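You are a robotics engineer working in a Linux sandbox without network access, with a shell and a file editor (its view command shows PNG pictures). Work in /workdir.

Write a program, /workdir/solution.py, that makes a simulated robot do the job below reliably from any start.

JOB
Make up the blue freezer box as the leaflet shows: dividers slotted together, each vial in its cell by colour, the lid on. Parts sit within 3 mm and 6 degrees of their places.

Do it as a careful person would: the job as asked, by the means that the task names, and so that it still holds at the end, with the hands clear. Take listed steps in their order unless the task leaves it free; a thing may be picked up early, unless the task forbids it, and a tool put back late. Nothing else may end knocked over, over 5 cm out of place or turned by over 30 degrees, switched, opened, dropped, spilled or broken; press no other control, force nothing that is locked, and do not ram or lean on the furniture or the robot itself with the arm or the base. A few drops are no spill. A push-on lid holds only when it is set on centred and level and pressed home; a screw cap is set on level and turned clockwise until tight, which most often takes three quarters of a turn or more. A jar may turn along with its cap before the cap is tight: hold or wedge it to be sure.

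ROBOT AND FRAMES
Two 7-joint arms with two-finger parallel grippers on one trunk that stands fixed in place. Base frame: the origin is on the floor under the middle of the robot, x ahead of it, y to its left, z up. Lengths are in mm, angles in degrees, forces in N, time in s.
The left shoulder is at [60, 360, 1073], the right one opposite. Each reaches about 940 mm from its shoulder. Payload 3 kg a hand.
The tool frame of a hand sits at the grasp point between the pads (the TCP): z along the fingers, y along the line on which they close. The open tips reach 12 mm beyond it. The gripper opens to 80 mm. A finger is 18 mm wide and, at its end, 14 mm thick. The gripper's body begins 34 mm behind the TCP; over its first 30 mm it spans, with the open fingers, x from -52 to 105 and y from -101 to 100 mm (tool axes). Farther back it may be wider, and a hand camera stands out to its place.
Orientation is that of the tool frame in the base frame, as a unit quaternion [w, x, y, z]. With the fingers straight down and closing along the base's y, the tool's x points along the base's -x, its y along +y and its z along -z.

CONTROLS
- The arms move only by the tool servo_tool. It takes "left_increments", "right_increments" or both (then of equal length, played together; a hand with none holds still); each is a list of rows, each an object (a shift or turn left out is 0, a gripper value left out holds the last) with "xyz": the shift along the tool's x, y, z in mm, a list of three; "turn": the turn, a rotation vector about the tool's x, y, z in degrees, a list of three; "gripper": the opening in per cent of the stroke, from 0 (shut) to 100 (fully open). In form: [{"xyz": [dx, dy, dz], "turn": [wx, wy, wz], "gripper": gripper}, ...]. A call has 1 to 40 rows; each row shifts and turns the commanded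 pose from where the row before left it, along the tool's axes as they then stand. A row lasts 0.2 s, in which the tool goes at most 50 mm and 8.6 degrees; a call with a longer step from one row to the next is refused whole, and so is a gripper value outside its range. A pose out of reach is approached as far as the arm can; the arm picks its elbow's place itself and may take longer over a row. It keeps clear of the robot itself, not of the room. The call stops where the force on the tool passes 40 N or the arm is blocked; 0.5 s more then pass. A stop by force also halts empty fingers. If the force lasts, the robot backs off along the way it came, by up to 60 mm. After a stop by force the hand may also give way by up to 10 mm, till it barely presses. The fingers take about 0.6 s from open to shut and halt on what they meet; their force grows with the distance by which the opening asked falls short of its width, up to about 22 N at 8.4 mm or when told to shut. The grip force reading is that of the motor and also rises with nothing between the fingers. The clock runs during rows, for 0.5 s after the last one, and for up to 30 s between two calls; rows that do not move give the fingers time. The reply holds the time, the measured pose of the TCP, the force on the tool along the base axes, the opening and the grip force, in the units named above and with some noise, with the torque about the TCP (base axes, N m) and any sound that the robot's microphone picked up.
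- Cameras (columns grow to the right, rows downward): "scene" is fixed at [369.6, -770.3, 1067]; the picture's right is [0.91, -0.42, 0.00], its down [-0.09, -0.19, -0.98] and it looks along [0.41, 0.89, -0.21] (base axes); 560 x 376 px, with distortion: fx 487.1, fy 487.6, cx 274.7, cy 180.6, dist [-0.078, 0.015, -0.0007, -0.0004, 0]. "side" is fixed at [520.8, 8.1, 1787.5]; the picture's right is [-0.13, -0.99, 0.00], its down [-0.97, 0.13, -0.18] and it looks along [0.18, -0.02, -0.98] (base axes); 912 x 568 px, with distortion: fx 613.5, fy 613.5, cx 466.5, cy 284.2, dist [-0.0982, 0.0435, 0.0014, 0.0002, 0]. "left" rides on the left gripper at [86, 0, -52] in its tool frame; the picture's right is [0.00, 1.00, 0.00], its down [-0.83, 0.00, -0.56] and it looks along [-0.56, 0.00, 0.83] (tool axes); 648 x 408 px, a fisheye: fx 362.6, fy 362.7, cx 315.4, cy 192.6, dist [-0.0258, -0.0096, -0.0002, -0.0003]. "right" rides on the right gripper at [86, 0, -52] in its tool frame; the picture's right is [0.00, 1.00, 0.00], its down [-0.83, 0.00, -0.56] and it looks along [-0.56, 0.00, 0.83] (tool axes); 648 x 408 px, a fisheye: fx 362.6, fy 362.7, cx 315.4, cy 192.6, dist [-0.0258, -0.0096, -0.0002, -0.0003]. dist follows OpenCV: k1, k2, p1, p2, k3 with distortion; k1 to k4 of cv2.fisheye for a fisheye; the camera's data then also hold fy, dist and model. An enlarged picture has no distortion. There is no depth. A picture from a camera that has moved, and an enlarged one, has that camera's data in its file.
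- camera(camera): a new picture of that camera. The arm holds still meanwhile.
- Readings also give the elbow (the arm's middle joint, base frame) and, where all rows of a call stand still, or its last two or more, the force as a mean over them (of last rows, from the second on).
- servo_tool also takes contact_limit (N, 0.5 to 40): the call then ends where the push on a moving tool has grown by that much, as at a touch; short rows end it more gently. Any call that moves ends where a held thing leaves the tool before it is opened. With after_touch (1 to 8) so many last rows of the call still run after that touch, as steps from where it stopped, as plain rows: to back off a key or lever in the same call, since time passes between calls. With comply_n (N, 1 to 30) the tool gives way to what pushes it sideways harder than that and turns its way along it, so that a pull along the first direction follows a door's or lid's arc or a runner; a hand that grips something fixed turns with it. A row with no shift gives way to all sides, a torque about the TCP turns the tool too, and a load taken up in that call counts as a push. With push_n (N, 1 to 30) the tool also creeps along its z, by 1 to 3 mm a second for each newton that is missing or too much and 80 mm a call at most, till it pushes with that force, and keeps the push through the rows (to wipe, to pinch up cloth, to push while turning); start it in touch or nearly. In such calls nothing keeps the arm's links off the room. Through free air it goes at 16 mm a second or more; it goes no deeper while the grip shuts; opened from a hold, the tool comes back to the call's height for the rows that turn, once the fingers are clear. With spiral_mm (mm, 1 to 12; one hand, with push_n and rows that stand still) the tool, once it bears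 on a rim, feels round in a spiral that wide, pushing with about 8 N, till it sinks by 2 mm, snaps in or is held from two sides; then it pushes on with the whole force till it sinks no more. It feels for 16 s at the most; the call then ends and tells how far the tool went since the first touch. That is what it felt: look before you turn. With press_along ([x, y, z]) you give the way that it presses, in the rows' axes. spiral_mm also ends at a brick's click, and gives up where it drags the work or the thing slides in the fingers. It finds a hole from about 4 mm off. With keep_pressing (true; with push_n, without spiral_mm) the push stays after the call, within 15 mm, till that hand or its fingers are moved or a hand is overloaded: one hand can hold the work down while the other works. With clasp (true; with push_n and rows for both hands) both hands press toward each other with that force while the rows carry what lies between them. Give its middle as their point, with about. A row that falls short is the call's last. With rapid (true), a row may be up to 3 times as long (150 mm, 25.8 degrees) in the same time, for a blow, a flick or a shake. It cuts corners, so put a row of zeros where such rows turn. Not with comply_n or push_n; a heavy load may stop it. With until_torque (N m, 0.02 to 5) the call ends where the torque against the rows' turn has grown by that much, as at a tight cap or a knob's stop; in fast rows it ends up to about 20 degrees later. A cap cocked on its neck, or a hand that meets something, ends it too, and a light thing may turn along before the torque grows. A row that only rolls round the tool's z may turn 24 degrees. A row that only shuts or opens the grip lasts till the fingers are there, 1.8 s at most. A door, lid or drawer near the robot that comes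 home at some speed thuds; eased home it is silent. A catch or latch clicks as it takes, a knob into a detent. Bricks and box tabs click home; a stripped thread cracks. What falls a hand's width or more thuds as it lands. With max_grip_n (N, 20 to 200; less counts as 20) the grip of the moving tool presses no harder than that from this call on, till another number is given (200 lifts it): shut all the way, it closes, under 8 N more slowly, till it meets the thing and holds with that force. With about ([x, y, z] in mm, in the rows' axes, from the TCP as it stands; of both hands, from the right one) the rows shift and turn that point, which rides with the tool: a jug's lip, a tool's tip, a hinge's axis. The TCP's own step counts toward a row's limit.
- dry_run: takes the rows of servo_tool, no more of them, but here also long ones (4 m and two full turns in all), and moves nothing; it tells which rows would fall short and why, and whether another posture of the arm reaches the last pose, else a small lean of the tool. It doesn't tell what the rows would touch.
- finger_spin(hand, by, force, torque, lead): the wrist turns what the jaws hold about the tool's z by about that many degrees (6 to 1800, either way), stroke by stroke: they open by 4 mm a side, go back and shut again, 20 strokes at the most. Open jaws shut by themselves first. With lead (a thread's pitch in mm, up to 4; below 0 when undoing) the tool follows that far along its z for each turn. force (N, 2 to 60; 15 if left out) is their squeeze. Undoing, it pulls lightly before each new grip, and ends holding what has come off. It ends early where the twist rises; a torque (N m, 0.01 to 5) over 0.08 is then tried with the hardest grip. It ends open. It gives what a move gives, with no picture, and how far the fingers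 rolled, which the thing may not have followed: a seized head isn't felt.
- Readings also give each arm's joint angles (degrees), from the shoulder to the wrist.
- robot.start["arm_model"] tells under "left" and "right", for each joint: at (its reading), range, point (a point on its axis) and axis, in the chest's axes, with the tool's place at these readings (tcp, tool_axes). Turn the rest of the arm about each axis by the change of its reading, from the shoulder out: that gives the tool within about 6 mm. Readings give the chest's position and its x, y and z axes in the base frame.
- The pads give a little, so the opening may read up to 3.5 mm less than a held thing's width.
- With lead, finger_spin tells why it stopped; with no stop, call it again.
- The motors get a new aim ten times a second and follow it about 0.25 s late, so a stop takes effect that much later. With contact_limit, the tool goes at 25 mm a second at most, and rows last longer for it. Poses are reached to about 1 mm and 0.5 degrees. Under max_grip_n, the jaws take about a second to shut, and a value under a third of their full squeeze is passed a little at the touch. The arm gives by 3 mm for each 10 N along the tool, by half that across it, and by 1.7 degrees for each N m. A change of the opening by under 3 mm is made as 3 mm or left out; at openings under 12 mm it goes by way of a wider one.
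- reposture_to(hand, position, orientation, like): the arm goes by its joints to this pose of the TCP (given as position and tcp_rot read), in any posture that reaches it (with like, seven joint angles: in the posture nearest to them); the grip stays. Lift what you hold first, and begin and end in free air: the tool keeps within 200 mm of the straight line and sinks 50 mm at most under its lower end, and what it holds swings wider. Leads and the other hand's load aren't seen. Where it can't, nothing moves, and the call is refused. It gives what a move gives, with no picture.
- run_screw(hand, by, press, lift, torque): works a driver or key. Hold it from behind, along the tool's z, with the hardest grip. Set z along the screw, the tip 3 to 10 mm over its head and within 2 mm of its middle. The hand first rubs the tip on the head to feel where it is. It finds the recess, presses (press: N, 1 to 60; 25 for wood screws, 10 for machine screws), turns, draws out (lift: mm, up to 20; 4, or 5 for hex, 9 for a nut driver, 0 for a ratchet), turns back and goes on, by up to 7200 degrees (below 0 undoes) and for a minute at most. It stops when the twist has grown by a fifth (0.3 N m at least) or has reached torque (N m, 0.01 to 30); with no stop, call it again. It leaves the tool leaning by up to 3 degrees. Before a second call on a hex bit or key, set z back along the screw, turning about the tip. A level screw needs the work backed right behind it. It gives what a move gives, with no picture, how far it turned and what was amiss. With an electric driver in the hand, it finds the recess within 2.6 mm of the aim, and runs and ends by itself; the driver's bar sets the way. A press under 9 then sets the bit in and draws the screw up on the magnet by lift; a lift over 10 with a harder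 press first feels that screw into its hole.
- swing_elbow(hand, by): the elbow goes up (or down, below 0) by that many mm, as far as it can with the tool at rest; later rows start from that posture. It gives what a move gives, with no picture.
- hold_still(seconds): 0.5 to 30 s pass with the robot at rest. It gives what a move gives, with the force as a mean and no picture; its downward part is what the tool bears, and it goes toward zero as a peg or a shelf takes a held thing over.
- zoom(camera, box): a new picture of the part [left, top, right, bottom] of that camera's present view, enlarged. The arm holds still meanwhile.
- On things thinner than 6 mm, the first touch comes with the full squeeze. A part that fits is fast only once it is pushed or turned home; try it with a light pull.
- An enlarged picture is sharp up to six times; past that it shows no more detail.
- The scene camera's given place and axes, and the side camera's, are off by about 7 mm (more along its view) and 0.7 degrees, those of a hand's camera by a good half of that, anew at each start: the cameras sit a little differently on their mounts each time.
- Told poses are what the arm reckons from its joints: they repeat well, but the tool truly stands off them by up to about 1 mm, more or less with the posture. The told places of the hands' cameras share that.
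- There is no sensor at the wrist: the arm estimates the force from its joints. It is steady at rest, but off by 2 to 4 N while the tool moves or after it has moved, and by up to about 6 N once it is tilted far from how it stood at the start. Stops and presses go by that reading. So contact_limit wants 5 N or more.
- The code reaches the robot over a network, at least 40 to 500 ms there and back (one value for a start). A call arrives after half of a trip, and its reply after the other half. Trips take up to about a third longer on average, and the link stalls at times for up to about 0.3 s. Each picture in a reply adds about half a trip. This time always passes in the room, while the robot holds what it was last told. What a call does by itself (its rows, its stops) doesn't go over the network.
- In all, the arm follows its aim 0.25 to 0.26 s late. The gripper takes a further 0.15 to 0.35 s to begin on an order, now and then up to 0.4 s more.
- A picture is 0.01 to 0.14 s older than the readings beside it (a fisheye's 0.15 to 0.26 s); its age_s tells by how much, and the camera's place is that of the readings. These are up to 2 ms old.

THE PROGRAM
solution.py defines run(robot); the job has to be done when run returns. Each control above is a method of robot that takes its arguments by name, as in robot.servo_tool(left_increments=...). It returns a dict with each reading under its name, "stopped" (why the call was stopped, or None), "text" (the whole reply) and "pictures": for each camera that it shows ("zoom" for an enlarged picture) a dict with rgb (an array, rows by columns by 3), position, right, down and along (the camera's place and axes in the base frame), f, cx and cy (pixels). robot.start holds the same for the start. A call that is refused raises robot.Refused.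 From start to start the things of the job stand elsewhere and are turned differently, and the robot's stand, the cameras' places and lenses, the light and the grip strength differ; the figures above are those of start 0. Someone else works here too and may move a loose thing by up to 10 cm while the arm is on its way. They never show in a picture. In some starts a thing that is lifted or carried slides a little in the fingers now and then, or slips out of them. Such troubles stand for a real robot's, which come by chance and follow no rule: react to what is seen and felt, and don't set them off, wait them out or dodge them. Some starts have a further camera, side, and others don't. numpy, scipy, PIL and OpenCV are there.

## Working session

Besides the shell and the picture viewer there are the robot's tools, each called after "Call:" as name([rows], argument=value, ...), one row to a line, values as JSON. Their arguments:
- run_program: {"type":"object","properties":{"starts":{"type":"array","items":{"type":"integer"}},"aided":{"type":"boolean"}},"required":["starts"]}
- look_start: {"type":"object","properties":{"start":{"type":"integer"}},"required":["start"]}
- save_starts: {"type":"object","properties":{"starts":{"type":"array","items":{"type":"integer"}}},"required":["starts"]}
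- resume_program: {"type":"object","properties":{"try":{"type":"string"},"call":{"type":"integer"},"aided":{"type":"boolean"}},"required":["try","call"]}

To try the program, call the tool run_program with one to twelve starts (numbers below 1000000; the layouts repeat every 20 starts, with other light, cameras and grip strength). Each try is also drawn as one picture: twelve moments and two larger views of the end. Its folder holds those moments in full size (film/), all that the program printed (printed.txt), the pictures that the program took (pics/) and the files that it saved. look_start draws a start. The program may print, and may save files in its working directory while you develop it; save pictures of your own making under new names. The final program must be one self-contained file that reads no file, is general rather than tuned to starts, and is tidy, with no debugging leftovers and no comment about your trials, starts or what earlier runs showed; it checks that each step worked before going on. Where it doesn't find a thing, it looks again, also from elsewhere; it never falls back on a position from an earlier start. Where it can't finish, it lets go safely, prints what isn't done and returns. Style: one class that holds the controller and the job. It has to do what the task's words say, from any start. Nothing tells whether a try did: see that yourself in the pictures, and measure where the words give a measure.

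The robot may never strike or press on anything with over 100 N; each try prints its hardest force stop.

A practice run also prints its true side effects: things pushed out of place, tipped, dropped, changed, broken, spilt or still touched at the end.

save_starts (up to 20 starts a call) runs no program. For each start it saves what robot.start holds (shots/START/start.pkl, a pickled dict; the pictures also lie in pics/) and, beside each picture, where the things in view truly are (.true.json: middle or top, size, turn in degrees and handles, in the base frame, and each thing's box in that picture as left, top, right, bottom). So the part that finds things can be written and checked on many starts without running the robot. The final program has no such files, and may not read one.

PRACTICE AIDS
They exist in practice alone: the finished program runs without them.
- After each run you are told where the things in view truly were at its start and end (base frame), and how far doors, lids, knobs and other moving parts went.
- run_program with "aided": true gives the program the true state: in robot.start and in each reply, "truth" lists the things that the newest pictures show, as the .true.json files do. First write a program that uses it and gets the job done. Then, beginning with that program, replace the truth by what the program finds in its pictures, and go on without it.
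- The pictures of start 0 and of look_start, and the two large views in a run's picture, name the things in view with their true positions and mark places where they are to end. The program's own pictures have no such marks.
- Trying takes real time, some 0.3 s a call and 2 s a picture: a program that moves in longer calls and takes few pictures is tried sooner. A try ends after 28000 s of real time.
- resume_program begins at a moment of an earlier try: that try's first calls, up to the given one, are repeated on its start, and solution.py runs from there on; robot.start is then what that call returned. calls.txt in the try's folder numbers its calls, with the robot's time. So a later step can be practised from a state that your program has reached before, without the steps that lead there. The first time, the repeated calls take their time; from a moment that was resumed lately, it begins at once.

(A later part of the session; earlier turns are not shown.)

Call:
run_program(starts=[20,21,22,25,26,27,29,31,32,34,35,37], aided=true)

```text
start 20: the program ran to its end; ended at 375 s after 236 calls; force stops 0; side effects: none; picture: runs/015_start20/film.png
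truly, at the start (base frame, mm): long divider middle [762.0, 241.0, 770.0], turned -94.0 degrees; long divider middle [800.0, 239.0, 770.0], turned -94.0 degrees; short divider middle [683.0, 292.0, 770.0], turned -94.0 degrees; short divider middle [677.0, 202.0, 770.0], turned -94.0 degrees; short divider middle [723.0, 289.0, 770.0], turned -94.0 degrees; short divider middle [717.0, 199.0, 770.0], turned -94.0 degrees; red vial middle [687.0, -163.0, 781.0], turned -88.0 degrees; yellow vial middle [689.0, -203.0, 781.0], turned -88.0 degrees; purple vial middle [690.0, -243.0, 781.0], turned -88.0 degrees; green vial middle [648.0, -262.0, 771.0], turned 117.0 degrees; purple vial middle [726.0, -182.0, 781.0], turned -88.0 degrees; red vial middle [727.0, -222.0, 781.0], turned -88.0 degrees; yellow vial middle [729.0, -262.0, 781.0], turned -88.0 degrees; box lid middle [807.0, -219.0, 783.0], turned -88.0 degrees; divider board middle [730.0, 243.0, 751.0], turned -94.0 degrees; vial board middle [755.0, -221.0, 755.0], turned -88.0 degrees
truly, at the end (base frame, mm): long divider middle [682.0, 4.0, 767.0], turned -10.0 degrees; long divider middle [851.0, 228.0, 741.0], turned -96.0 degrees; short divider middle [683.0, 291.0, 770.0], turned -94.0 degrees; short divider middle [676.0, 202.0, 770.0], turned -94.0 degrees; short divider middle [723.0, 289.0, 770.0], turned -94.0 degrees; short divider middle [756.0, 136.0, 749.0], turned -109.0 degrees; red vial middle [736.0, -106.0, 753.0], turned -42.0 degrees; yellow vial middle [689.0, -203.0, 781.0], turned -88.0 degrees; purple vial middle [690.0, -243.0, 781.0], turned -88.0 degrees; green vial middle [648.0, -262.0, 771.0], turned 117.0 degrees; purple vial middle [726.0, -182.0, 781.0], turned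 -88.0 degrees; red vial middle [731.0, -156.0, 801.0], turned -103.0 degrees; yellow vial middle [729.0, -262.0, 781.0], turned -88.0 degrees; box lid middle [808.0, -219.0, 783.0], turned -88.0 degrees; vial board middle [755.0, -221.0, 755.0], turned -88.0 degrees; freezer box middle [768.0, 0.0, 775.0], turned -90.0 degrees
dropped long divider 0.95
dropped short divider 0.0
dropped long divider 0.0
dropped short divider 0.33
dropped vial 0.61
dropped vial 0.41
failed lid RuntimeError('the fingers did not get hold of the lid')
real 490 cpu 17 sim 374.6

start 21: the program ran to its end; ended at 428 s after 257 calls; force stops 0; side effects: none; picture: runs/015_start21/film.png
truly, at the start (base frame, mm): long divider middle [616.0, 288.0, 770.0], turned -85.0 degrees; long divider middle [654.0, 291.0, 770.0], turned -85.0 degrees; short divider middle [530.0, 325.0, 770.0], turned -85.0 degrees; short divider middle [538.0, 236.0, 770.0], turned -85.0 degrees; short divider middle [570.0, 329.0, 770.0], turned -85.0 degrees; short divider middle [578.0, 239.0, 770.0], turned -85.0 degrees; red vial middle [546.0, -88.0, 781.0], turned -95.0 degrees; yellow vial middle [543.0, -128.0, 781.0], turned -95.0 degrees; purple vial middle [539.0, -167.0, 781.0], turned -95.0 degrees; green vial middle [535.0, -207.0, 781.0], turned -95.0 degrees; purple vial middle [582.0, -111.0, 781.0], turned -95.0 degrees; red vial middle [579.0, -151.0, 781.0], turned -95.0 degrees; yellow vial middle [494.0, -188.0, 771.0], turned 150.0 degrees; box lid middle [658.0, -158.0, 783.0], turned -95.0 degrees; divider board middle [584.0, 285.0, 751.0], turned -85.0 degrees; freezer box middle [618.0, 50.0, 775.0], turned -90.0 degrees
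truly, at the end (base frame, mm): long divider middle [617.0, 202.0, 756.0], turned -75.0 degrees; long divider middle [621.0, 190.0, 756.0], turned 117.0 degrees; short divider middle [530.0, 325.0, 770.0], turned -85.0 degrees; short divider middle [616.0, 65.0, 763.0], turned -108.0 degrees; short divider middle [570.0, 329.0, 770.0], turned -85.0 degrees; short divider middle [582.0, 148.0, 746.0], turned -5.0 degrees; red vial middle [546.0, -88.0, 781.0], turned -95.0 degrees; yellow vial middle [543.0, -128.0, 781.0], turned -95.0 degrees; purple vial middle [586.0, -38.0, 748.0], turned 83.0 degrees; green vial middle [569.0, -101.0, 801.0], turned -87.0 degrees; purple vial middle [582.0, -111.0, 781.0], turned -95.0 degrees; red vial middle [579.0, -151.0, 781.0], turned -95.0 degrees; yellow vial middle [494.0, -188.0, 771.0], turned 150.0 degrees; box lid middle [756.0, -163.0, 773.0], turned 75.0 degrees; freezer box middle [618.0, 51.0, 775.0], turned -90.0 degrees; vial board middle [607.0, -154.0, 755.0], turned -95.0 degrees
dropped long divider 0.46
dropped short divider 0.86
dropped long divider 0.75
dropped short divider 0.62
dropped vial 0.5
dropped vial 0.47
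dropped lid 0.82
real 552 cpu 16 sim 426.5

start 22: the program ran to its end; ended at 368 s after 258 calls; force stops 0; side effects: none; picture: runs/015_start22/film.png
truly, at the start (base frame, mm): long divider middle [701.0, 332.0, 770.0], turned -66.0 degrees; long divider middle [736.0, 348.0, 770.0], turned -66.0 degrees; short divider middle [608.0, 340.0, 770.0], turned -66.0 degrees; short divider middle [644.0, 258.0, 770.0], turned -66.0 degrees; short divider middle [645.0, 356.0, 770.0], turned -66.0 degrees; short divider middle [681.0, 274.0, 770.0], turned -66.0 degrees; red vial middle [632.0, -70.0, 781.0], turned -90.0 degrees; yellow vial middle [632.0, -110.0, 781.0], turned -90.0 degrees; purple vial middle [632.0, -150.0, 781.0], turned -90.0 degrees; green vial middle [597.0, -259.0, 748.0], turned -3.0 degrees; purple vial middle [670.0, -90.0, 781.0], turned -90.0 degrees; red vial middle [670.0, -130.0, 781.0], turned -90.0 degrees; yellow vial middle [670.0, -170.0, 781.0], turned -90.0 degrees; box lid middle [763.0, -147.0, 783.0], turned -21.0 degrees; divider board middle [672.0, 319.0, 751.0], turned -66.0 degrees; freezer box middle [718.0, 100.0, 775.0], turned -90.0 degrees
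truly, at the end (base frame, mm): long divider middle [734.0, 103.0, 787.0], turned -103.0 degrees; long divider middle [806.0, 250.0, 741.0], turned -146.0 degrees; short divider middle [608.0, 340.0, 770.0], turned -66.0 degrees; short divider middle [717.0, 124.0, 779.0], turned -29.0 degrees; short divider middle [645.0, 356.0, 770.0], turned -66.0 degrees; short divider middle [648.0, 260.0, 763.0], turned 141.0 degrees; red vial middle [632.0, -70.0, 781.0], turned -90.0 degrees; yellow vial middle [632.0, -110.0, 781.0], turned -88.0 degrees; purple vial middle [632.0, -150.0, 781.0], turned -90.0 degrees; green vial middle [597.0, -259.0, 748.0], turned -3.0 degrees; purple vial middle [673.0, -66.0, 801.0], turned -87.0 degrees; red vial middle [670.0, -130.0, 781.0], turned -90.0 degrees; yellow vial middle [670.0, -170.0, 781.0], turned -90.0 degrees; box lid middle [757.0, -112.0, 783.0], turned -6.0 degrees; vial board middle [698.0, -130.0, 755.0], turned -90.0 degrees; freezer box middle [718.0, 100.0, 775.0], turned -90.0 degrees
dropped long divider 1.0
dropped short divider 0.75
dropped long divider 0.43
dropped short divider 0.73
dropped vial 0.0
dropped vial 0.06
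dropped lid 0.21
real 486 cpu 16 sim 367.1

start 25: the program ran to its end; ended at 383 s after 258 calls; force stops 0; side effects: none; picture: runs/015_start25/film.png
truly, at the start (base frame, mm): long divider middle [681.0, 345.0, 770.0], turned -82.0 degrees; long divider middle [718.0, 350.0, 770.0], turned -82.0 degrees; short divider middle [593.0, 378.0, 770.0], turned -82.0 degrees; short divider middle [605.0, 289.0, 770.0], turned -82.0 degrees; short divider middle [633.0, 383.0, 770.0], turned -82.0 degrees; short divider middle [645.0, 294.0, 770.0], turned -82.0 degrees; red vial middle [596.0, -8.0, 748.0], turned 3.0 degrees; yellow vial middle [581.0, -108.0, 781.0], turned -87.0 degrees; purple vial middle [584.0, -148.0, 781.0], turned -87.0 degrees; green vial middle [586.0, -187.0, 781.0], turned -87.0 degrees; purple vial middle [618.0, -85.0, 781.0], turned -87.0 degrees; red vial middle [620.0, -125.0, 781.0], turned -87.0 degrees; yellow vial middle [538.0, -216.0, 771.0], turned 107.0 degrees; box lid middle [700.0, -121.0, 783.0], turned -87.0 degrees; vial board middle [648.0, -124.0, 755.0], turned -87.0 degrees; divider board middle [649.0, 340.0, 751.0], turned -82.0 degrees
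truly, at the end (base frame, mm): long divider middle [713.0, 199.0, 761.0], turned -58.0 degrees; long divider middle [659.0, 126.0, 783.0], turned -85.0 degrees; short divider middle [593.0, 378.0, 770.0], turned -82.0 degrees; short divider middle [614.0, 198.0, 741.0], turned 1.0 degrees; short divider middle [633.0, 383.0, 770.0], turned -82.0 degrees; short divider middle [669.0, 87.0, 773.0], turned -76.0 degrees; red vial middle [565.0, -11.0, 748.0], turned -170.0 degrees; yellow vial middle [581.0, -108.0, 781.0], turned -87.0 degrees; purple vial middle [674.0, 79.0, 780.0], turned 7.0 degrees; green vial middle [586.0, -187.0, 781.0], turned -87.0 degrees; purple vial middle [621.0, -10.0, 748.0], turned 49.0 degrees; red vial middle [620.0, -125.0, 781.0], turned -87.0 degrees; yellow vial middle [538.0, -216.0, 771.0], turned 107.0 degrees; box lid middle [700.0, -109.0, 783.0], turned -87.0 degrees; vial board middle [648.0, -124.0, 755.0], turned -87.0 degrees; freezer box middle [668.0, 100.0, 775.0], turned -90.0 degrees
dropped long divider 0.72
dropped short divider 0.43
dropped long divider 0.97
dropped short divider 0.81
dropped vial 0.48
dropped vial 0.92
dropped lid 0.05
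real 525 cpu 17 sim 382.2

start 26: the program ran to its end; ended at 474 s after 255 calls; force stops 0; side effects: none; picture: runs/015_start26/film.png
truly, at the start (base frame, mm): long divider middle [661.0, 241.0, 770.0], turned -82.0 degrees; long divider middle [699.0, 246.0, 770.0], turned -82.0 degrees; short divider middle [573.0, 274.0, 770.0], turned -82.0 degrees; short divider middle [586.0, 185.0, 770.0], turned -82.0 degrees; short divider middle [613.0, 279.0, 770.0], turned -82.0 degrees; short divider middle [626.0, 190.0, 770.0], turned -82.0 degrees; red vial middle [643.0, -119.0, 753.0], turned 31.0 degrees; yellow vial middle [598.0, -208.0, 781.0], turned -93.0 degrees; purple vial middle [596.0, -248.0, 781.0], turned -93.0 degrees; green vial middle [594.0, -288.0, 781.0], turned -93.0 degrees; purple vial middle [637.0, -190.0, 781.0], turned -93.0 degrees; red vial middle [635.0, -230.0, 781.0], turned -93.0 degrees; yellow vial middle [524.0, -251.0, 748.0], turned 90.0 degrees; box lid middle [715.0, -234.0, 783.0], turned -93.0 degrees; vial board middle [663.0, -232.0, 755.0], turned -93.0 degrees; divider board middle [629.0, 236.0, 751.0], turned -82.0 degrees
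truly, at the end (base frame, mm): long divider middle [659.0, 237.0, 776.0], turned -83.0 degrees; long divider middle [706.0, 172.0, 759.0], turned -69.0 degrees; short divider middle [573.0, 274.0, 770.0], turned -82.0 degrees; short divider middle [547.0, -50.0, 741.0], turned 25.0 degrees; short divider middle [612.0, 279.0, 770.0], turned -82.0 degrees; short divider middle [576.0, 90.0, 741.0], turned 171.0 degrees; red vial middle [710.0, -107.0, 748.0], turned 7.0 degrees; yellow vial middle [598.0, -208.0, 781.0], turned -93.0 degrees; purple vial middle [614.0, -112.0, 771.0], turned -101.0 degrees; green vial middle [594.0, -288.0, 781.0], turned -93.0 degrees; purple vial middle [656.0, -107.0, 748.0], turned -39.0 degrees; red vial middle [635.0, -230.0, 781.0], turned -93.0 degrees; yellow vial middle [524.0, -251.0, 748.0], turned 90.0 degrees; box lid middle [708.0, -234.0, 783.0], turned -95.0 degrees; vial board middle [663.0, -232.0, 755.0], turned -93.0 degrees; freezer box middle [668.0, 0.0, 775.0], turned -90.0 degrees
dropped long divider 0.09
dropped short divider 0.81
dropped long divider 0.52
dropped short divider 0.5
dropped vial 0.58
dropped vial 0.75
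dropped lid 0.0
real 573 cpu 21 sim 472.6

start 27: the program ran to its end; ended at 382 s after 256 calls; force stops 0; side effects: none; picture: runs/015_start27/film.png
truly, at the start (base frame, mm): long divider middle [774.0, 189.0, 770.0], turned -80.0 degrees; long divider middle [812.0, 195.0, 770.0], turned -80.0 degrees; short divider middle [686.0, 219.0, 770.0], turned -80.0 degrees; short divider middle [701.0, 131.0, 770.0], turned -80.0 degrees; short divider middle [725.0, 226.0, 770.0], turned -80.0 degrees; short divider middle [740.0, 137.0, 770.0], turned -80.0 degrees; red vial middle [690.0, -213.0, 781.0], turned -98.0 degrees; yellow vial middle [685.0, -253.0, 781.0], turned -98.0 degrees; purple vial middle [679.0, -292.0, 781.0], turned -98.0 degrees; green vial middle [674.0, -332.0, 781.0], turned -98.0 degrees; purple vial middle [725.0, -238.0, 781.0], turned -98.0 degrees; red vial middle [720.0, -278.0, 781.0], turned -98.0 degrees; yellow vial middle [714.0, -317.0, 781.0], turned -98.0 degrees; box lid middle [799.0, -288.0, 783.0], turned -98.0 degrees; divider board middle [743.0, 183.0, 751.0], turned -80.0 degrees; freezer box middle [768.0, -50.0, 775.0], turned -90.0 degrees
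truly, at the end (base frame, mm): long divider middle [760.0, -40.0, 784.0], turned -66.0 degrees; long divider middle [780.0, 178.0, 763.0], turned -70.0 degrees; short divider middle [647.0, 217.0, 752.0], turned 173.0 degrees; short divider middle [776.0, -15.0, 784.0], turned -139.0 degrees; short divider middle [725.0, 226.0, 770.0], turned -80.0 degrees; short divider middle [740.0, 137.0, 770.0], turned -80.0 degrees; red vial middle [790.0, -73.0, 777.0], turned 173.0 degrees; yellow vial middle [685.0, -253.0, 781.0], turned -98.0 degrees; purple vial middle [679.0, -292.0, 781.0], turned -98.0 degrees; green vial middle [674.0, -332.0, 781.0], turned -99.0 degrees; purple vial middle [725.0, -238.0, 781.0], turned -98.0 degrees; red vial middle [720.0, -278.0, 781.0], turned -98.0 degrees; yellow vial middle [714.0, -317.0, 781.0], turned -98.0 degrees; box lid middle [801.0, -290.0, 783.0], turned -98.0 degrees; vial board middle [747.0, -281.0, 755.0], turned -98.0 degrees; freezer box leaflet middle [1009.0, -140.0, 873.0], turned -79.0 degrees
dropped long divider 0.94
dropped short divider 0.79
dropped long divider 0.17
dropped short divider 0.06
dropped vial 0.65
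dropped vial 0.0
dropped lid 0.0
real 527 cpu 17 sim 381.1

start 29: the program ran to its end; ended at 207 s after 147 calls; force stops 0; side effects: none; picture: runs/015_start29/film.png
truly, at the start (base frame, mm): long divider middle [721.0, 188.0, 770.0], turned -77.0 degrees; long divider middle [758.0, 197.0, 770.0], turned -77.0 degrees; short divider middle [631.0, 212.0, 770.0], turned -77.0 degrees; short divider middle [652.0, 125.0, 770.0], turned -77.0 degrees; short divider middle [670.0, 222.0, 770.0], turned -77.0 degrees; short divider middle [691.0, 134.0, 770.0], turned -77.0 degrees; red vial middle [632.0, -220.0, 781.0], turned -90.0 degrees; yellow vial middle [632.0, -260.0, 781.0], turned -90.0 degrees; purple vial middle [632.0, -300.0, 781.0], turned -90.0 degrees; green vial middle [567.0, -323.0, 748.0], turned -14.0 degrees; purple vial middle [630.0, -184.0, 771.0], turned -137.0 degrees; red vial middle [670.0, -280.0, 781.0], turned -90.0 degrees; yellow vial middle [670.0, -320.0, 781.0], turned -90.0 degrees; box lid middle [750.0, -255.0, 783.0], turned -76.0 degrees; divider board middle [690.0, 180.0, 751.0], turned -77.0 degrees; vial board middle [698.0, -280.0, 755.0], turned -90.0 degrees
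truly, at the end (base frame, mm): long divider middle [721.0, 188.0, 770.0], turned -77.0 degrees; long divider middle [758.0, 197.0, 770.0], turned -77.0 degrees; short divider middle [631.0, 212.0, 770.0], turned -77.0 degrees; short divider middle [652.0, 125.0, 770.0], turned -77.0 degrees; short divider middle [670.0, 222.0, 770.0], turned -77.0 degrees; short divider middle [691.0, 134.0, 770.0], turned -77.0 degrees; red vial middle [632.0, -220.0, 781.0], turned -90.0 degrees; yellow vial middle [632.0, -260.0, 781.0], turned -90.0 degrees; purple vial middle [632.0, -300.0, 781.0], turned -90.0 degrees; green vial middle [567.0, -323.0, 748.0], turned -14.0 degrees; purple vial middle [639.0, -180.0, 748.0], turned -100.0 degrees; red vial middle [670.0, -280.0, 781.0], turned -90.0 degrees; yellow vial middle [849.0, -144.0, 748.0], turned -169.0 degrees; box lid middle [702.0, -138.0, 804.0], turned 39.0 degrees; freezer box middle [718.0, -50.0, 775.0], turned -90.0 degrees; chill block middle [718.0, -50.0, 754.0], turned -90.0 degrees
failed long divider ValueError('high <= 0')
failed short divider ValueError('high <= 0')
failed long divider ValueError('high <= 0')
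failed short divider ValueError('high <= 0')
dropped vial 0.0
dropped vial 0.94
dropped lid 0.75
real 318 cpu 12 sim 206.9

start 31: the program ran to its end; ended at 334 s after 222 calls; force stops 0; side effects: none; picture: runs/015_start31/film.png
truly, at the start (base frame, mm): long divider middle [773.0, 358.0, 770.0], turned -75.0 degrees; long divider middle [810.0, 368.0, 770.0], turned -75.0 degrees; short divider middle [682.0, 380.0, 770.0], turned -75.0 degrees; short divider middle [706.0, 293.0, 770.0], turned -75.0 degrees; short divider middle [721.0, 390.0, 770.0], turned -75.0 degrees; short divider middle [744.0, 303.0, 770.0], turned -75.0 degrees; red vial middle [699.0, -9.0, 748.0], turned 174.0 degrees; yellow vial middle [686.0, -109.0, 781.0], turned -98.0 degrees; purple vial middle [680.0, -148.0, 781.0], turned -98.0 degrees; green vial middle [649.0, -198.0, 781.0], turned -163.0 degrees; purple vial middle [727.0, -94.0, 781.0], turned -98.0 degrees; red vial middle [721.0, -134.0, 781.0], turned -98.0 degrees; yellow vial middle [731.0, -253.0, 748.0], turned 172.0 degrees; box lid middle [811.0, -104.0, 783.0], turned 67.0 degrees; vial board middle [748.0, -138.0, 755.0], turned -98.0 degrees; divider board middle [742.0, 349.0, 751.0], turned -75.0 degrees
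truly, at the end (base frame, mm): long divider middle [803.0, 245.0, 748.0], turned -86.0 degrees; long divider middle [808.0, 368.0, 770.0], turned -75.0 degrees; short divider middle [682.0, 380.0, 770.0], turned -75.0 degrees; short divider middle [734.0, 204.0, 760.0], turned -43.0 degrees; short divider middle [721.0, 390.0, 770.0], turned -75.0 degrees; short divider middle [763.0, 290.0, 762.0], turned -68.0 degrees; red vial middle [753.0, -20.0, 748.0], turned 160.0 degrees; yellow vial middle [686.0, -109.0, 781.0], turned -98.0 degrees; purple vial middle [680.0, -148.0, 781.0], turned -98.0 degrees; green vial middle [649.0, -198.0, 781.0], turned -163.0 degrees; purple vial middle [727.0, -94.0, 781.0], turned -98.0 degrees; red vial middle [734.0, -116.0, 801.0], turned -88.0 degrees; yellow vial middle [731.0, -253.0, 748.0], turned 172.0 degrees; box lid middle [811.0, -104.0, 783.0], turned 67.0 degrees; vial board middle [748.0, -138.0, 755.0], turned -98.0 degrees; freezer box middle [768.0, 100.0, 775.0], turned -90.0 degrees
dropped long divider 0.59
dropped short divider 0.55
failed long divider RuntimeError('the long divider slipped from the fingers')
dropped short divider 0.22
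dropped vial 0.08
dropped vial 0.35
failed lid RuntimeError('the fingers did not get hold of the lid')
real 474 cpu 48 sim 334.5

start 32: the program ran to its end; ended at 360 s after 213 calls; force stops 0; side effects: cb vial0 on the floor; picture: runs/015_start32/film.png
truly, at the start (base frame, mm): long divider middle [780.0, 385.0, 770.0], turned -90.0 degrees; long divider middle [818.0, 385.0, 770.0], turned -90.0 degrees; short divider middle [698.0, 430.0, 770.0], turned -90.0 degrees; short divider middle [698.0, 340.0, 770.0], turned -90.0 degrees; short divider middle [738.0, 430.0, 770.0], turned -90.0 degrees; short divider middle [738.0, 340.0, 770.0], turned -90.0 degrees; red vial middle [682.0, -20.0, 781.0], turned -90.0 degrees; yellow vial middle [682.0, -60.0, 781.0], turned -90.0 degrees; purple vial middle [682.0, -100.0, 781.0], turned -90.0 degrees; green vial middle [682.0, -140.0, 781.0], turned -90.0 degrees; purple vial middle [744.0, 23.0, 771.0], turned -131.0 degrees; red vial middle [720.0, -80.0, 781.0], turned -90.0 degrees; yellow vial middle [720.0, -120.0, 781.0], turned -90.0 degrees; box lid middle [800.0, -80.0, 783.0], turned -90.0 degrees; vial board middle [748.0, -80.0, 755.0], turned -90.0 degrees; freezer box middle [768.0, 150.0, 775.0], turned -90.0 degrees
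truly, at the end (base frame, mm): long divider middle [757.0, 383.0, 763.0], turned -90.0 degrees; long divider middle [815.0, 386.0, 770.0], turned -89.0 degrees; short divider middle [694.0, 431.0, 770.0], turned -89.0 degrees; short divider middle [696.0, 340.0, 770.0], turned -89.0 degrees; short divider middle [839.0, 280.0, 747.0], turned 22.0 degrees; short divider middle [736.0, 340.0, 770.0], turned -89.0 degrees; red vial middle [130.0, -320.0, 8.0], turned 143.0 degrees; yellow vial middle [904.0, 30.0, 748.0], turned 169.0 degrees; purple vial middle [682.0, -100.0, 781.0], turned -90.0 degrees; green vial middle [682.0, -140.0, 781.0], turned -90.0 degrees; purple vial middle [755.0, 20.0, 755.0], turned 145.0 degrees; red vial middle [720.0, -80.0, 781.0], turned -90.0 degrees; yellow vial middle [720.0, -120.0, 781.0], turned -90.0 degrees; box lid middle [884.0, -132.0, 773.0], turned 92.0 degrees; freezer box middle [768.0, 151.0, 775.0], turned -90.0 degrees; vial board middle [748.0, -80.0, 755.0], turned -90.0 degrees
failed long divider Refused('row 1 steps farther than a row can; nothing moved')
dropped short divider 0.0
failed long divider RuntimeError('the long divider is not where it was')
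dropped short divider 0.83
dropped vial 0.13
dropped vial 0.76
dropped lid 0.85
real 455 cpu 14 sim 358.2

start 34: the program ran to its end; ended at 195 s after 146 calls; force stops 0; side effects: cb vial0 on the floor; picture: runs/015_start34/film.png
truly, at the start (base frame, mm): long divider middle [701.0, 236.0, 770.0], turned -80.0 degrees; long divider middle [739.0, 242.0, 770.0], turned -80.0 degrees; short divider middle [613.0, 265.0, 770.0], turned -80.0 degrees; short divider middle [629.0, 177.0, 770.0], turned -80.0 degrees; short divider middle [652.0, 272.0, 770.0], turned -80.0 degrees; short divider middle [668.0, 184.0, 770.0], turned -80.0 degrees; red vial middle [649.0, -128.0, 771.0], turned -141.0 degrees; yellow vial middle [630.0, -208.0, 781.0], turned -92.0 degrees; purple vial middle [629.0, -248.0, 781.0], turned -92.0 degrees; green vial middle [653.0, -345.0, 748.0], turned 174.0 degrees; purple vial middle [669.0, -189.0, 781.0], turned -92.0 degrees; red vial middle [667.0, -229.0, 781.0], turned -92.0 degrees; yellow vial middle [600.0, -305.0, 781.0], turned -45.0 degrees; box lid middle [750.0, -219.0, 783.0], turned 75.0 degrees; divider board middle [670.0, 230.0, 751.0], turned -80.0 degrees; freezer box middle [718.0, 0.0, 775.0], turned -90.0 degrees
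truly, at the end (base frame, mm): long divider middle [701.0, 236.0, 770.0], turned -80.0 degrees; long divider middle [739.0, 242.0, 770.0], turned -80.0 degrees; short divider middle [613.0, 265.0, 770.0], turned -80.0 degrees; short divider middle [629.0, 177.0, 770.0], turned -80.0 degrees; short divider middle [652.0, 272.0, 770.0], turned -80.0 degrees; short divider middle [668.0, 184.0, 770.0], turned -80.0 degrees; red vial middle [393.0, 17.0, 8.0], turned 72.0 degrees; yellow vial middle [630.0, -208.0, 781.0], turned -92.0 degrees; purple vial middle [629.0, -248.0, 781.0], turned -92.0 degrees; green vial middle [653.0, -345.0, 748.0], turned 174.0 degrees; purple vial middle [669.0, -189.0, 781.0], turned -92.0 degrees; red vial middle [667.0, -229.0, 781.0], turned -97.0 degrees; yellow vial middle [600.0, -305.0, 781.0], turned -45.0 degrees; box lid middle [832.0, -164.0, 773.0], turned 58.0 degrees; freezer box middle [718.0, 1.0, 775.0], turned -90.0 degrees; chill block middle [718.0, 0.0, 754.0], turned -90.0 degrees
failed long divider ValueError('high <= 0')
failed short divider ValueError('high <= 0')
failed long divider ValueError('high <= 0')
failed short divider ValueError('high <= 0')
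dropped vial 0.0
dropped vial 0.0
dropped lid 0.85
real 297 cpu 12 sim 194.6

start 35: the program ran to its end; ended at 380 s after 254 calls; force stops 0; side effects: cb vial0 is still touched; picture: runs/015_start35/film.png
truly, at the start (base frame, mm): long divider middle [680.0, 285.0, 770.0], turned -90.0 degrees; long divider middle [718.0, 285.0, 770.0], turned -90.0 degrees; short divider middle [598.0, 330.0, 770.0], turned -90.0 degrees; short divider middle [598.0, 240.0, 770.0], turned -90.0 degrees; short divider middle [638.0, 330.0, 770.0], turned -90.0 degrees; short divider middle [638.0, 240.0, 770.0], turned -90.0 degrees; red vial middle [582.0, -120.0, 781.0], turned -90.0 degrees; yellow vial middle [582.0, -160.0, 781.0], turned -90.0 degrees; purple vial middle [582.0, -200.0, 781.0], turned -90.0 degrees; green vial middle [582.0, -240.0, 781.0], turned -90.0 degrees; purple vial middle [622.0, -85.0, 771.0], turned -76.0 degrees; red vial middle [620.0, -180.0, 781.0], turned -90.0 degrees; yellow vial middle [535.0, -217.0, 771.0], turned -76.0 degrees; box lid middle [700.0, -180.0, 783.0], turned -90.0 degrees; divider board middle [648.0, 285.0, 751.0], turned -90.0 degrees; freezer box middle [668.0, 50.0, 775.0], turned -90.0 degrees
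truly, at the end (base frame, mm): long divider middle [653.0, 184.0, 759.0], turned -88.0 degrees; long divider middle [700.0, 166.0, 761.0], turned -91.0 degrees; short divider middle [595.0, 331.0, 770.0], turned -91.0 degrees; short divider middle [619.0, 225.0, 759.0], turned -91.0 degrees; short divider middle [635.0, 330.0, 770.0], turned -91.0 degrees; short divider middle [668.0, 71.0, 775.0], turned -1.0 degrees; red vial middle [177.0, 26.0, 69.0], turned 60.0 degrees; yellow vial middle [582.0, -160.0, 781.0], turned -90.0 degrees; purple vial middle [582.0, -200.0, 781.0], turned -90.0 degrees; green vial middle [582.0, -240.0, 781.0], turned -90.0 degrees; purple vial middle [656.0, -50.0, 748.0], turned 60.0 degrees; red vial middle [610.0, -165.0, 778.0], turned 164.0 degrees; yellow vial middle [535.0, -217.0, 771.0], turned -76.0 degrees; box lid middle [696.0, -174.0, 783.0], turned -90.0 degrees; vial board middle [648.0, -180.0, 755.0], turned -90.0 degrees; freezer box middle [668.0, 50.0, 775.0], turned -90.0 degrees
dropped long divider 0.6
dropped short divider 0.01
dropped long divider 0.67
dropped short divider 1.0
dropped vial 0.66
dropped vial 0.3
dropped lid 0.01
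real 509 cpu 15 sim 379.7

start 37: the program ran to its end; ended at 227 s after 150 calls; force stops 0; side effects: none; picture: runs/015_start37/film.png
truly, at the start (base frame, mm): long divider middle [718.0, 347.0, 770.0], turned -76.0 degrees; long divider middle [754.0, 357.0, 770.0], turned -76.0 degrees; short divider middle [627.0, 371.0, 770.0], turned -76.0 degrees; short divider middle [649.0, 283.0, 770.0], turned -76.0 degrees; short divider middle [666.0, 380.0, 770.0], turned -76.0 degrees; short divider middle [688.0, 293.0, 770.0], turned -76.0 degrees; red vial middle [643.0, -26.0, 771.0], turned 166.0 degrees; yellow vial middle [632.0, -110.0, 781.0], turned -90.0 degrees; purple vial middle [632.0, -150.0, 781.0], turned -90.0 degrees; green vial middle [632.0, -190.0, 781.0], turned -90.0 degrees; purple vial middle [670.0, -90.0, 781.0], turned -90.0 degrees; red vial middle [670.0, -130.0, 781.0], turned -90.0 degrees; yellow vial middle [564.0, -179.0, 748.0], turned -101.0 degrees; box lid middle [750.0, -130.0, 783.0], turned -90.0 degrees; vial board middle [698.0, -130.0, 755.0], turned -90.0 degrees; divider board middle [687.0, 339.0, 751.0], turned -76.0 degrees
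truly, at the end (base frame, mm): long divider middle [718.0, 347.0, 770.0], turned -76.0 degrees; long divider middle [754.0, 357.0, 770.0], turned -76.0 degrees; short divider middle [627.0, 371.0, 770.0], turned -76.0 degrees; short divider middle [649.0, 283.0, 770.0], turned -76.0 degrees; short divider middle [666.0, 380.0, 770.0], turned -76.0 degrees; short divider middle [688.0, 293.0, 770.0], turned -76.0 degrees; red vial middle [643.0, -26.0, 771.0], turned 166.0 degrees; yellow vial middle [701.0, 96.0, 793.0], turned -67.0 degrees; purple vial middle [632.0, -150.0, 781.0], turned -90.0 degrees; green vial middle [632.0, -190.0, 781.0], turned -90.0 degrees; purple vial middle [750.0, 4.0, 748.0], turned 65.0 degrees; red vial middle [670.0, -130.0, 781.0], turned -91.0 degrees; yellow vial middle [564.0, -179.0, 748.0], turned -101.0 degrees; box lid middle [762.0, -104.0, 783.0], turned -104.0 degrees; vial board middle [698.0, -130.0, 755.0], turned -90.0 degrees; freezer box middle [718.0, 100.0, 775.0], turned -90.0 degrees
failed long divider ValueError('high <= 0')
failed short divider ValueError('high <= 0')
failed long divider ValueError('high <= 0')
failed short divider ValueError('high <= 0')
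dropped vial 0.35
dropped vial 0.88
dropped lid 0.22
real 314 cpu 12 sim 226.3
```

```bash
cd /workdir; grep -E "fit (find_board|survey|take_stock|find_held|find_leaflet|find_box)" runs/015_start29/log.txt | head -24 | cut -c1-170; echo; grep -B14 -E "^failed (lid|long divider Runtime)" runs/015_start20/log.txt runs/015_start31/log.txt | cut -c17-210
```

```text
   [5] fit find_box  box n=2 q=0.75 at [721.8  -45.12 761.88] yaw -89.0 lean 0.0 d [-1.31  0.73  9.39] [-0.01 -0.04  1.11]
   [5] fit find_leaflet  leaflet n=2 q=0.85 at [961.76  14.29 877.5 ] yaw -97.3 lean 61.0 d [ 4.43  4.33 -0.33] [0.04 0.49 0.05]
   [5] fit find_board  divider board n=2 q=0.66 at [682.85 179.7  739.61] yaw -76.5 lean 0.0 d [ 3.76 -9.44 -0.27] [ 0.01  0.03 -0.39]
   [5] fit find_board  vial board n=2 q=0.66 at [ 704.54 -276.81  739.73] yaw -89.4 lean 0.0 d [ 0.96  5.52 -0.15] [ 0.03 -0.02  1.5 ]
   [43] fit survey  leaflet n=2 q=0.92 at [958.52  11.14 875.18] yaw -98.2 lean 60.8 d [ 3.54 -3.39  1.35] [-0.23 -1.09 -0.  ]
   [43] fit survey  divider board n=2 q=0.65 at [676.34 177.29 740.48] yaw -76.7 lean 0.0 d [ 0.82 -6.9  -0.04] [ 0.    0.   -0.14]
   [43] fit survey  vial board n=2 q=0.74 at [ 696.73 -280.9   740.5 ] yaw -89.5 lean 0.0 d [ 4.01 -7.85 -0.02] [ 0.   -0.   -0.12]
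   [56] fit take_stock  divider board n=4 q=0.49 at [676.88 178.33 740.34] yaw -76.6 lean 0.0 d [-0.88  0.77 -0.14] [-0.   -0.01  0.08]
   [56] fit find_held_dividers  long divider n=4 q=0.40 at [709.55 188.44 750.35] yaw -76.3 lean 0.1 d [-2.26  2.09  0.  ] [ 0.07 -0.    0.25]
   [56] fit find_held_dividers  long divider n=4 q=0.44 at [743.55 194.41 750.39] yaw -76.5 lean 0.1 d [-0.17 -1.47  0.04] [ 0.09 -0.    0.05]
   [56] fit find_held_dividers  short divider n=4 q=0.38 at [639.11 124.91 750.33] yaw -76.3 lean 0.0 d [-1.82  0.87  0.01] [-0.03 -0.    0.25]
   [56] fit find_held_dividers  short divider n=4 q=0.48 at [617.87 211.3  750.38] yaw -77.2 lean 0.9 d [-0.77  0.75  0.02] [-0.93  0.01 -0.58]
   [56] fit find_held_dividers  short divider n=4 q=0.37 at [674.19 131.85 750.27] yaw -76.5 lean 0.9 d [-0.43 -3.87 -0.05] [ 0.89 -0.    0.04]
   [56] fit find_held_dividers  short divider n=4 q=0.40 at [649.58 219.37 750.24] yaw -76.6 lean 0.9 d [-1.26 -6.56 -0.12] [-0.9   0.01 -0.02]
   [68] fit take_stock  vial board n=4 q=0.67 at [ 697.03 -279.84  740.37] yaw -89.9 lean 0.0 d [-1.05  0.3  -0.14] [ 0.01  0.01 -0.35]

/log.txt-   [214] t=344.1 servo right [740.0, -121.3, 930.7] w 25.2 F [-0.4, 0.4, -0.9]  
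/log.txt-   [215] t=345.9 servo right [740.1, -121.2, 931.0] w 80.0 F [-0.3, 0.2, -0.9]  
/log.txt-   [216] t=347.9 repos right [738.6, -250.3, 971.4] w 80.0 F [1.5, -0.5, -0.4]  
/log.txt-   [219] t=352.6 repos right [669.6, -146.4, 996.0] w 80.0 F [2.1, -0.3, -0.5]  
/log.txt-   [222] t=356.3 repos right [616.7, -87.1, 971.8] w 80.0 F [0.3, 1.4, 1.4]  
/log.txt-   [225] t=360.3 repos right [726.9, -104.7, 1007.6] w 80.0 F [0.7, -2.0, -0.7]  
/log.txt-dropped vial 0.41
/log.txt-   [229] t=363.9 servo right [726.8, -104.7, 1007.4] w 54.0 F [0.6, -2.0, -0.7]  
/log.txt-   [230] t=366.1 repos right [808.6, -228.9, 930.7] w 54.0 F [0.8, 1.1, -0.8]  
/log.txt-   [231] t=367.6 servo right [808.0, -228.1, 861.7] w 54.0 F [0.6, -0.1, -0.2]  
/log.txt-   [233] fit pick blue lid n=1 q=0.46 at [ 810.26 -228.47  748.88] yaw -88.3 lean 0.8 d [0.69 0.84 0.24] [ 0.06 -0.06 -0.57]
/log.txt-   [234] t=370.6 servo right [808.9, -229.3, 835.9] w 54.0 F [0.1, 0.7, 0.1]  
/log.txt-   [235] t=372.8 servo right [809.5, -228.9, 830.3] w 54.0 F [0.4, 0.4, 0.9] {'contact_limit': 10} stopped in row 7 (right hand): the force on the tool changed by as much as was asked; 
/log.txt-   [236] t=374.6 servo right [808.8, -229.0, 879.7] w 54.0 F [-0.7, 0.3, -0.2]  
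/log.txt:failed lid RuntimeError('the fingers did not get hold of the lid')

/log.txt-   [107] t=148.5 repos left [751.5, 185.8, 1006.8] w 80.0 F [0.0, -1.8, 0.2]  
/log.txt-   [110] t=151.7 repos left [672.0, 263.3, 970.5] w 80.0 F [-0.3, -1.0, 1.7]  
/log.txt-   [113] t=154.8 repos left [680.8, 183.9, 996.3] w 80.0 F [0.1, -0.6, 0.8]  
/log.txt-   [116] t=158.8 repos left [678.1, 59.8, 970.5] w 80.0 F [-0.2, -0.7, 1.0]  
/log.txt-dropped short divider 0.55
/log.txt-   [120] t=161.9 servo left [678.1, 59.8, 970.8] w 12.9 F [-0.3, -0.9, 1.1]  
/log.txt-   [121] t=166.5 repos left [810.4, 366.9, 930.6] w 12.9 F [0.1, -1.7, 0.8]  
/log.txt-   [122] t=168.0 servo left [810.3, 366.8, 859.9] w 12.9 F [-0.1, -1.2, 1.5]  
/log.txt-   [124] fit pick  long divider n=1 q=0.82 at [811.1  366.5  747.61] yaw -74.9 lean 1.1 d [-0.11 -0.15  0.02] [ 0.17 -0.    0.01]
/log.txt-   [125] t=170.5 servo left [810.1, 366.9, 810.6] w 12.9 F [0.5, -0.2, 1.9]  
/log.txt-   [126] t=172.9 servo left [810.5, 366.9, 790.5] w 12.9 F [0.1, -0.1, 2.4] {'contact_limit': 10} 
/log.txt-   [127] t=174.1 servo left [810.2, 366.9, 790.5] w 1.5 F [-0.8, 0.1, 2.4]  
/log.txt-   [128] t=175.7 servo left [809.7, 366.9, 820.1] w 1.5 F [1.1, 0.0, -0.1]  
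/log.txt-   [129] t=176.9 servo left [809.7, 366.9, 868.9] w 0.0 F [0.1, -0.1, 0.9]  stopped in row 4 (left hand): the held thing left the tool; the commanded pose is now the measured one
/log.txt:failed long divider RuntimeError('the long divider slipped from the fingers')

/log.txt-   [200] t=306.1 servo left [673.4, 37.8, 930.4] w 80.0 F [0.2, -0.7, 1.6]  
/log.txt-   [201] t=307.5 repos left [675.5, 59.3, 1006.1] w 80.0 F [-0.6, -0.5, 0.2]  
/log.txt-   [204] t=310.6 repos left [613.8, 152.9, 970.7] w 80.0 F [0.2, -1.5, 0.2]  
/log.txt-   [207] t=313.7 repos left [606.1, 72.4, 996.1] w 80.0 F [-1.2, -0.1, 0.4]  
/log.txt-   [210] t=317.8 repos left [577.6, -48.5, 971.3] w 80.0 F [0.5, -0.8, 1.5]  
/log.txt-dropped vial 0.35
/log.txt-   [214] t=322.4 repos left [429.4, 414.8, 1070.5] w 80.0 F [1.1, -1.5, 2.0]  
/log.txt-   [215] t=323.8 servo right [430.4, -414.7, 1064.8] w 54.0 F [0.4, -2.0, 1.4]  
/log.txt-   [216] t=326.8 repos right [812.9, -104.1, 924.9] w 54.0 F [-1.6, -2.1, 0.8]  
/log.txt-   [217] t=328.2 servo right [812.4, -104.3, 855.8] w 54.0 F [-1.2, -1.1, 1.2]  
/log.txt-   [219] fit pick blue lid n=1 q=0.47 at [ 816.97 -106.37  744.73] yaw -112.8 lean 0.3 d [0.95 4.93 0.12] [ 0.25 -0.06 -0.28]
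/log.txt-   [220] t=330.5 servo right [817.2, -108.2, 829.8] w 54.0 F [0.1, -1.6, -0.2]  
/log.txt-   [221] t=332.9 servo right [817.2, -106.6, 817.0] w 54.0 F [-0.7, -0.2, 0.8] {'contact_limit': 10} stopped in row 8 (right hand): the force on the tool changed by as much as was asked
/log.txt-   [222] t=334.5 servo right [816.4, -107.9, 865.7] w 54.0 F [0.6, -1.4, 0.4]  
/log.txt:failed lid RuntimeError('the fingers did not get hold of the lid')
```

```bash
cd /workdir; grep -E "fit (find_lid|take_stock blue|pick blue)" runs/015_*/log.txt runs/014_*/log.txt | cut -c6-170; OLD=1 QUIET=1 python3 dev/replay.py 015_start20 0 234 'lid'
```

```text
015_start20/log.txt:   [56] fit find_lid blue lid n=4 q=0.83 at [ 809.47 -228.45  748.26] yaw -88.2 lean 0.4 d [-0.92 -0.4  -0.02] [ 0.11 -0.4  -5.65]
015_start20/log.txt:   [56] fit find_lid blue lid n=4 q=0.33 at [947.81 -14.6  736.68] yaw 55.4 lean 0.0 d [ 0.36 -1.42  3.79] [-0.03  0.01  0.32]
015_start20/log.txt:   [68] fit take_stock blue lid n=4 q=0.43 at [ 809.33 -227.76  748.63] yaw -87.7 lean 0.8 d [-0.19 -0.77  0.37] [0.64 0.49 0.47]
015_start20/log.txt:   [233] fit pick blue lid n=1 q=0.46 at [ 810.26 -228.47  748.88] yaw -88.3 lean 0.8 d [0.69 0.84 0.24] [ 0.06 -0.06 -0.57]
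015_start21/log.txt:   [56] fit find_lid blue lid n=4 q=0.34 at [703.81  78.69 790.94] yaw -88.1 lean 0.3 d [-2.54  2.15  0.44] [-0.16 -0.2  -6.88]
015_start21/log.txt:   [68] fit find_lid blue lid n=4 q=0.65 at [ 659.07 -159.41  749.2 ] yaw 84.7 lean 0.6 d [-0.07  0.45 -0.94] [-0.56 -0.3   0.33]
015_start21/log.txt:   [235] fit pick blue lid n=1 q=0.58 at [ 659.   -159.08  749.43] yaw 84.2 lean 1.0 d [0.57 0.59 0.23] [-0.48  0.24 -0.45]
015_start22/log.txt:   [72] fit find_lid blue lid n=4 q=0.62 at [ 763.89 -147.37  749.17] yaw -21.6 lean 0.2 d [ 0.13 -0.19 -0.52] [ 0.05  0.18 -0.78]
015_start22/log.txt:   [237] fit pick blue lid n=1 q=0.70 at [ 762.35 -145.36  749.53] yaw -21.4 lean 0.1 d [-2.44  1.33  0.35] [-0.03 -0.26  0.15]
015_start25/log.txt:   [68] fit find_lid blue lid n=4 q=0.73 at [ 700.41 -121.04  749.  ] yaw -86.7 lean 0.3 d [-0.18 -0.6  -0.41] [ 0.19 -0.19  0.25]
015_start25/log.txt:   [238] fit pick blue lid n=1 q=0.66 at [ 700.48 -121.34  749.18] yaw 92.6 lean 0.0 d [-0.52 -0.21  0.17] [ 0.15 -0.21 -0.61]
015_start26/log.txt:   [56] fit find_lid blue lid n=4 q=0.73 at [ 714.6  -241.21  749.22] yaw -92.2 lean 0.3 d [-0.54  0.28 -0.4 ] [ -0.05  -0.33 -11.17]
015_start26/log.txt:   [68] fit take_stock blue lid n=4 q=0.55 at [ 715.35 -239.27  749.78] yaw -94.6 lean 1.3 d [-0.92 -0.53  0.54] [ 1.15  1.04 -2.35]
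015_start26/log.txt:   [235] fit pick blue lid n=1 q=0.67 at [ 714.   -235.98  750.06] yaw 84.5 lean 0.5 d [3.76 0.96 0.27] [ 0.62  0.57 -0.88]
015_start27/log.txt:   [56] fit find_lid blue lid n=4 q=0.80 at [ 799.85 -290.89  750.43] yaw -96.8 lean 0.2 d [-1.6  -0.75  0.21] [  0.18  -0.15 -11.44]
015_start27/log.txt:   [56] fit find_lid blue lid n=4 q=0.04 at [935.14 194.06 766.73] yaw 9.7 lean 0.1 d [ 0.02  0.5  -1.26] [ 0.08 -0.05 -6.1 ]
015_start27/log.txt:   [68] fit take_stock blue lid n=4 q=0.71 at [ 799.8  -289.08  749.59] yaw -98.0 lean 1.0 d [-1.09  0.76 -0.84] [-1.01  0.67 -1.24]
015_start27/log.txt:   [236] fit pick blue lid n=1 q=0.65 at [ 799.51 -289.22  749.82] yaw 81.9 lean 0.2 d [0.43 1.31 0.21] [-1.02  0.59 -0.09]
015_start29/log.txt:   [68] fit find_lid blue lid n=4 q=0.73 at [ 750.97 -254.52  749.2 ] yaw -76.4 lean 0.4 d [ 0.33 -0.52 -0.12] [ 0.4   0.07 -0.51]
015_start29/log.txt:   [126] fit pick blue lid n=1 q=0.65 at [ 749.98 -253.79  749.46] yaw -75.6 lean 0.3 d [-0.9  -0.67  0.27] [-0.12  0.05  0.88]
015_start31/log.txt:   [65] fit find_lid blue lid n=4 q=0.65 at [ 812.57 -103.45  744.64] yaw 67.5 lean 0.4 d [ 0.05 -0.49 -0.65] [ 0.19 -0.33 -0.08]
015_start31/log.txt:   [65] fit find_lid blue lid n=4 q=0.31 at [ 894.09 -113.76  743.26] yaw 11.2 lean 0.3 d [-1.2   0.93 -1.42] [ 0.28  0.14 -1.58]
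015_start31/log.txt:   [219] fit pick blue lid n=1 q=0.47 at [ 816.97 -106.37  744.73] yaw -112.8 lean 0.3 d [0.95 4.93 0.12] [ 0.25 -0.06 -0.28]
015_start32/log.txt:   [64] fit find_lid blue lid n=4 q=0.69 at [800.59 -78.96 745.58] yaw 89.7 lean 0.3 d [-0.04 -0.15 -0.71] [ 0.34 -0.04 -0.15]
015_start32/log.txt:   [191] fit pick blue lid n=1 q=0.60 at [798.46 -79.78 745.72] yaw 88.5 lean 0.5 d [-0.81  1.91  0.13] [ 0.21  0.03 -1.23]
015_start34/log.txt:   [56] fit find_lid blue lid n=4 q=0.84 at [ 751.47 -226.4   748.09] yaw 75.0 lean 0.5 d [ 0.65  0.33 -0.11] [-0.24  0.39 -3.76]
015_start34/log.txt:   [68] fit take_stock blue lid n=4 q=0.69 at [ 751.35 -218.68  749.36] yaw 75.6 lean 0.7 d [6.66 2.5  1.33] [-0.4  -0.74  0.58]
015_start34/log.txt:   [125] fit pick blue lid n=1 q=0.66 at [ 750.52 -218.96  749.61] yaw 75.3 lean 0.5 d [-0.28  0.56  0.26] [ 0.16  0.2  -0.34]
015_start35/log.txt:   [68] fit find_lid blue lid n=4 q=0.74 at [ 700.06 -180.83  749.59] yaw 89.5 lean 0.2 d [ 0.21  0.52 -0.52] [-0.23  0.03 -0.21]
015_start35/log.txt:   [234] fit pick blue lid n=1 q=0.61 at [ 699.94 -181.16  749.97] yaw 89.8 lean 0.4 d [-0.06  0.13  0.39] [-0.01  0.26  0.25]
015_start37/log.txt:   [68] fit find_lid blue lid n=4 q=0.68 at [ 749.85 -130.42  749.42] yaw -90.1 lean 0.5 d [ 0.11 -0.35 -1.1 ] [ 0.48  0.17 -0.37]
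015_start37/log.txt:   [129] fit pick blue lid n=1 q=0.64 at [ 749.83 -131.32  749.68] yaw -89.7 lean 0.5 d [ 0.8  -0.02  0.26] [ 0.01 -0.1   0.4 ]
014_start10/log.txt:   [58] fit find_lid blue lid n=4 q=0.71 at [867.62 -42.02 748.34] yaw -79.6 lean 0.5 d [ 0.14 -0.09 -0.38] [-0.3   0.35 -0.39]
014_start10/log.txt:   [345] fit take_stock blue lid n=4 q=0.71 at [869.12 -41.32 748.5 ] yaw -78.9 lean 1.2 d [-0.31  0.15  0.15] [1.42 0.1  0.63]
014_start18/log.txt:   [54] fit find_lid blue lid n=4 q=0.34 at [987.2   97.47 746.62] yaw 55.3 lean 0.0 d [-3.3  -0.73  3.71] [-0.01  0.05 -6.06]
014_start18/log.txt:   [66] fit find_lid blue lid n=4 q=0.71 at [ 861.94 -161.93  746.95] yaw -81.6 lean 0.3 d [-0.19 -0.49 -0.09] [-0.11  0.32 -0.22]
014_start3/log.txt:   [53] fit find_lid blue lid n=4 q=0.39 at [559.89   8.77 744.66] yaw -89.9 lean 0.9 d [ 2.15  1.03 -2.57] [-0.9  -0.09 -1.91]
014_start3/log.txt:   [65] fit find_lid blue lid n=4 q=0.67 at [ 851.05 -278.72  747.95] yaw -90.0 lean 0.6 d [-0.19 -0.81 -0.03] [ 0.47  0.35 -0.21]
014_start3/log.txt:   [527] fit take_stock blue lid n=4 q=0.67 at [ 851.53 -278.79  748.39] yaw -90.2 lean 0.9 d [0.49 0.4  0.44] [ 0.09  0.41 -0.22]
014_start3/log.txt:   [577] fit take_stock blue lid n=4 q=0.66 at [ 852.09 -277.82  748.07] yaw -90.0 lean 1.3 d [-0.88  0.12 -0.34] [0.42 0.09 0.2 ]
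014_start3/log.txt:   [621] fit take_stock blue lid n=4 q=0.66 at [ 851.06 -281.57  748.87] yaw -90.0 lean 1.0 d [ 2.4  -0.99  0.86] [-0.03 -1.3   0.05]
014_start3/log.txt:   [666] fit take_stock blue lid n=4 q=0.66 at [ 851.2  -281.51  748.72] yaw -90.2 lean 1.1 d [-0.28  0.2  -0.16] [-0.05 -0.22 -0.18]
014_start3/log.txt:   [671] fit pick blue lid n=1 q=0.64 at [ 848.8  -279.98  748.82] yaw -90.2 lean 0.7 d [-1.37 -1.02  0.15] [-1.34  0.15 -0.07]
014_start3/log.txt:   [690] fit find_lid blue lid n=4 q=0.75 at [ 834.82 -282.85  749.6 ] yaw 82.6 lean 0.5 d [-0.99 -0.13 -1.16] [-0.4   0.35 -1.63]
014_start3/log.txt:   [695] fit pick blue lid n=1 q=0.58 at [ 833.27 -281.41  749.36] yaw -97.4 lean 0.6 d [-1.11 -0.7  -0.23] [-1.    0.12  0.08]
014_start4/log.txt:   [56] fit find_lid blue lid n=4 q=0.34 at [831.71  97.35 741.26] yaw 55.2 lean 0.3 d [0.76 0.12 4.19] [-0.25  0.08  9.77]
014_start4/log.txt:   [68] fit find_lid blue lid n=4 q=0.68 at [ 686.65 -114.16  749.17] yaw -89.9 lean 0.4 d [ 0.09 -0.31 -0.94] [ 0.35 -0.23  0.05]
014_start4/log.txt:   [68] fit find_lid blue lid n=4 q=0.35 at [ 770.35 -124.39  818.5 ] yaw 36.5 lean 0.2 d [-0.84  0.08 -1.66] [0.23 0.01 3.4 ]
014_start4/log.txt:   [393] fit take_stock blue lid n=4 q=0.74 at [ 683.03 -115.43  749.75] yaw -90.6 lean 0.7 d [ 1.01 -2.73  0.59] [-0.86 -0.25 -0.77]
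```

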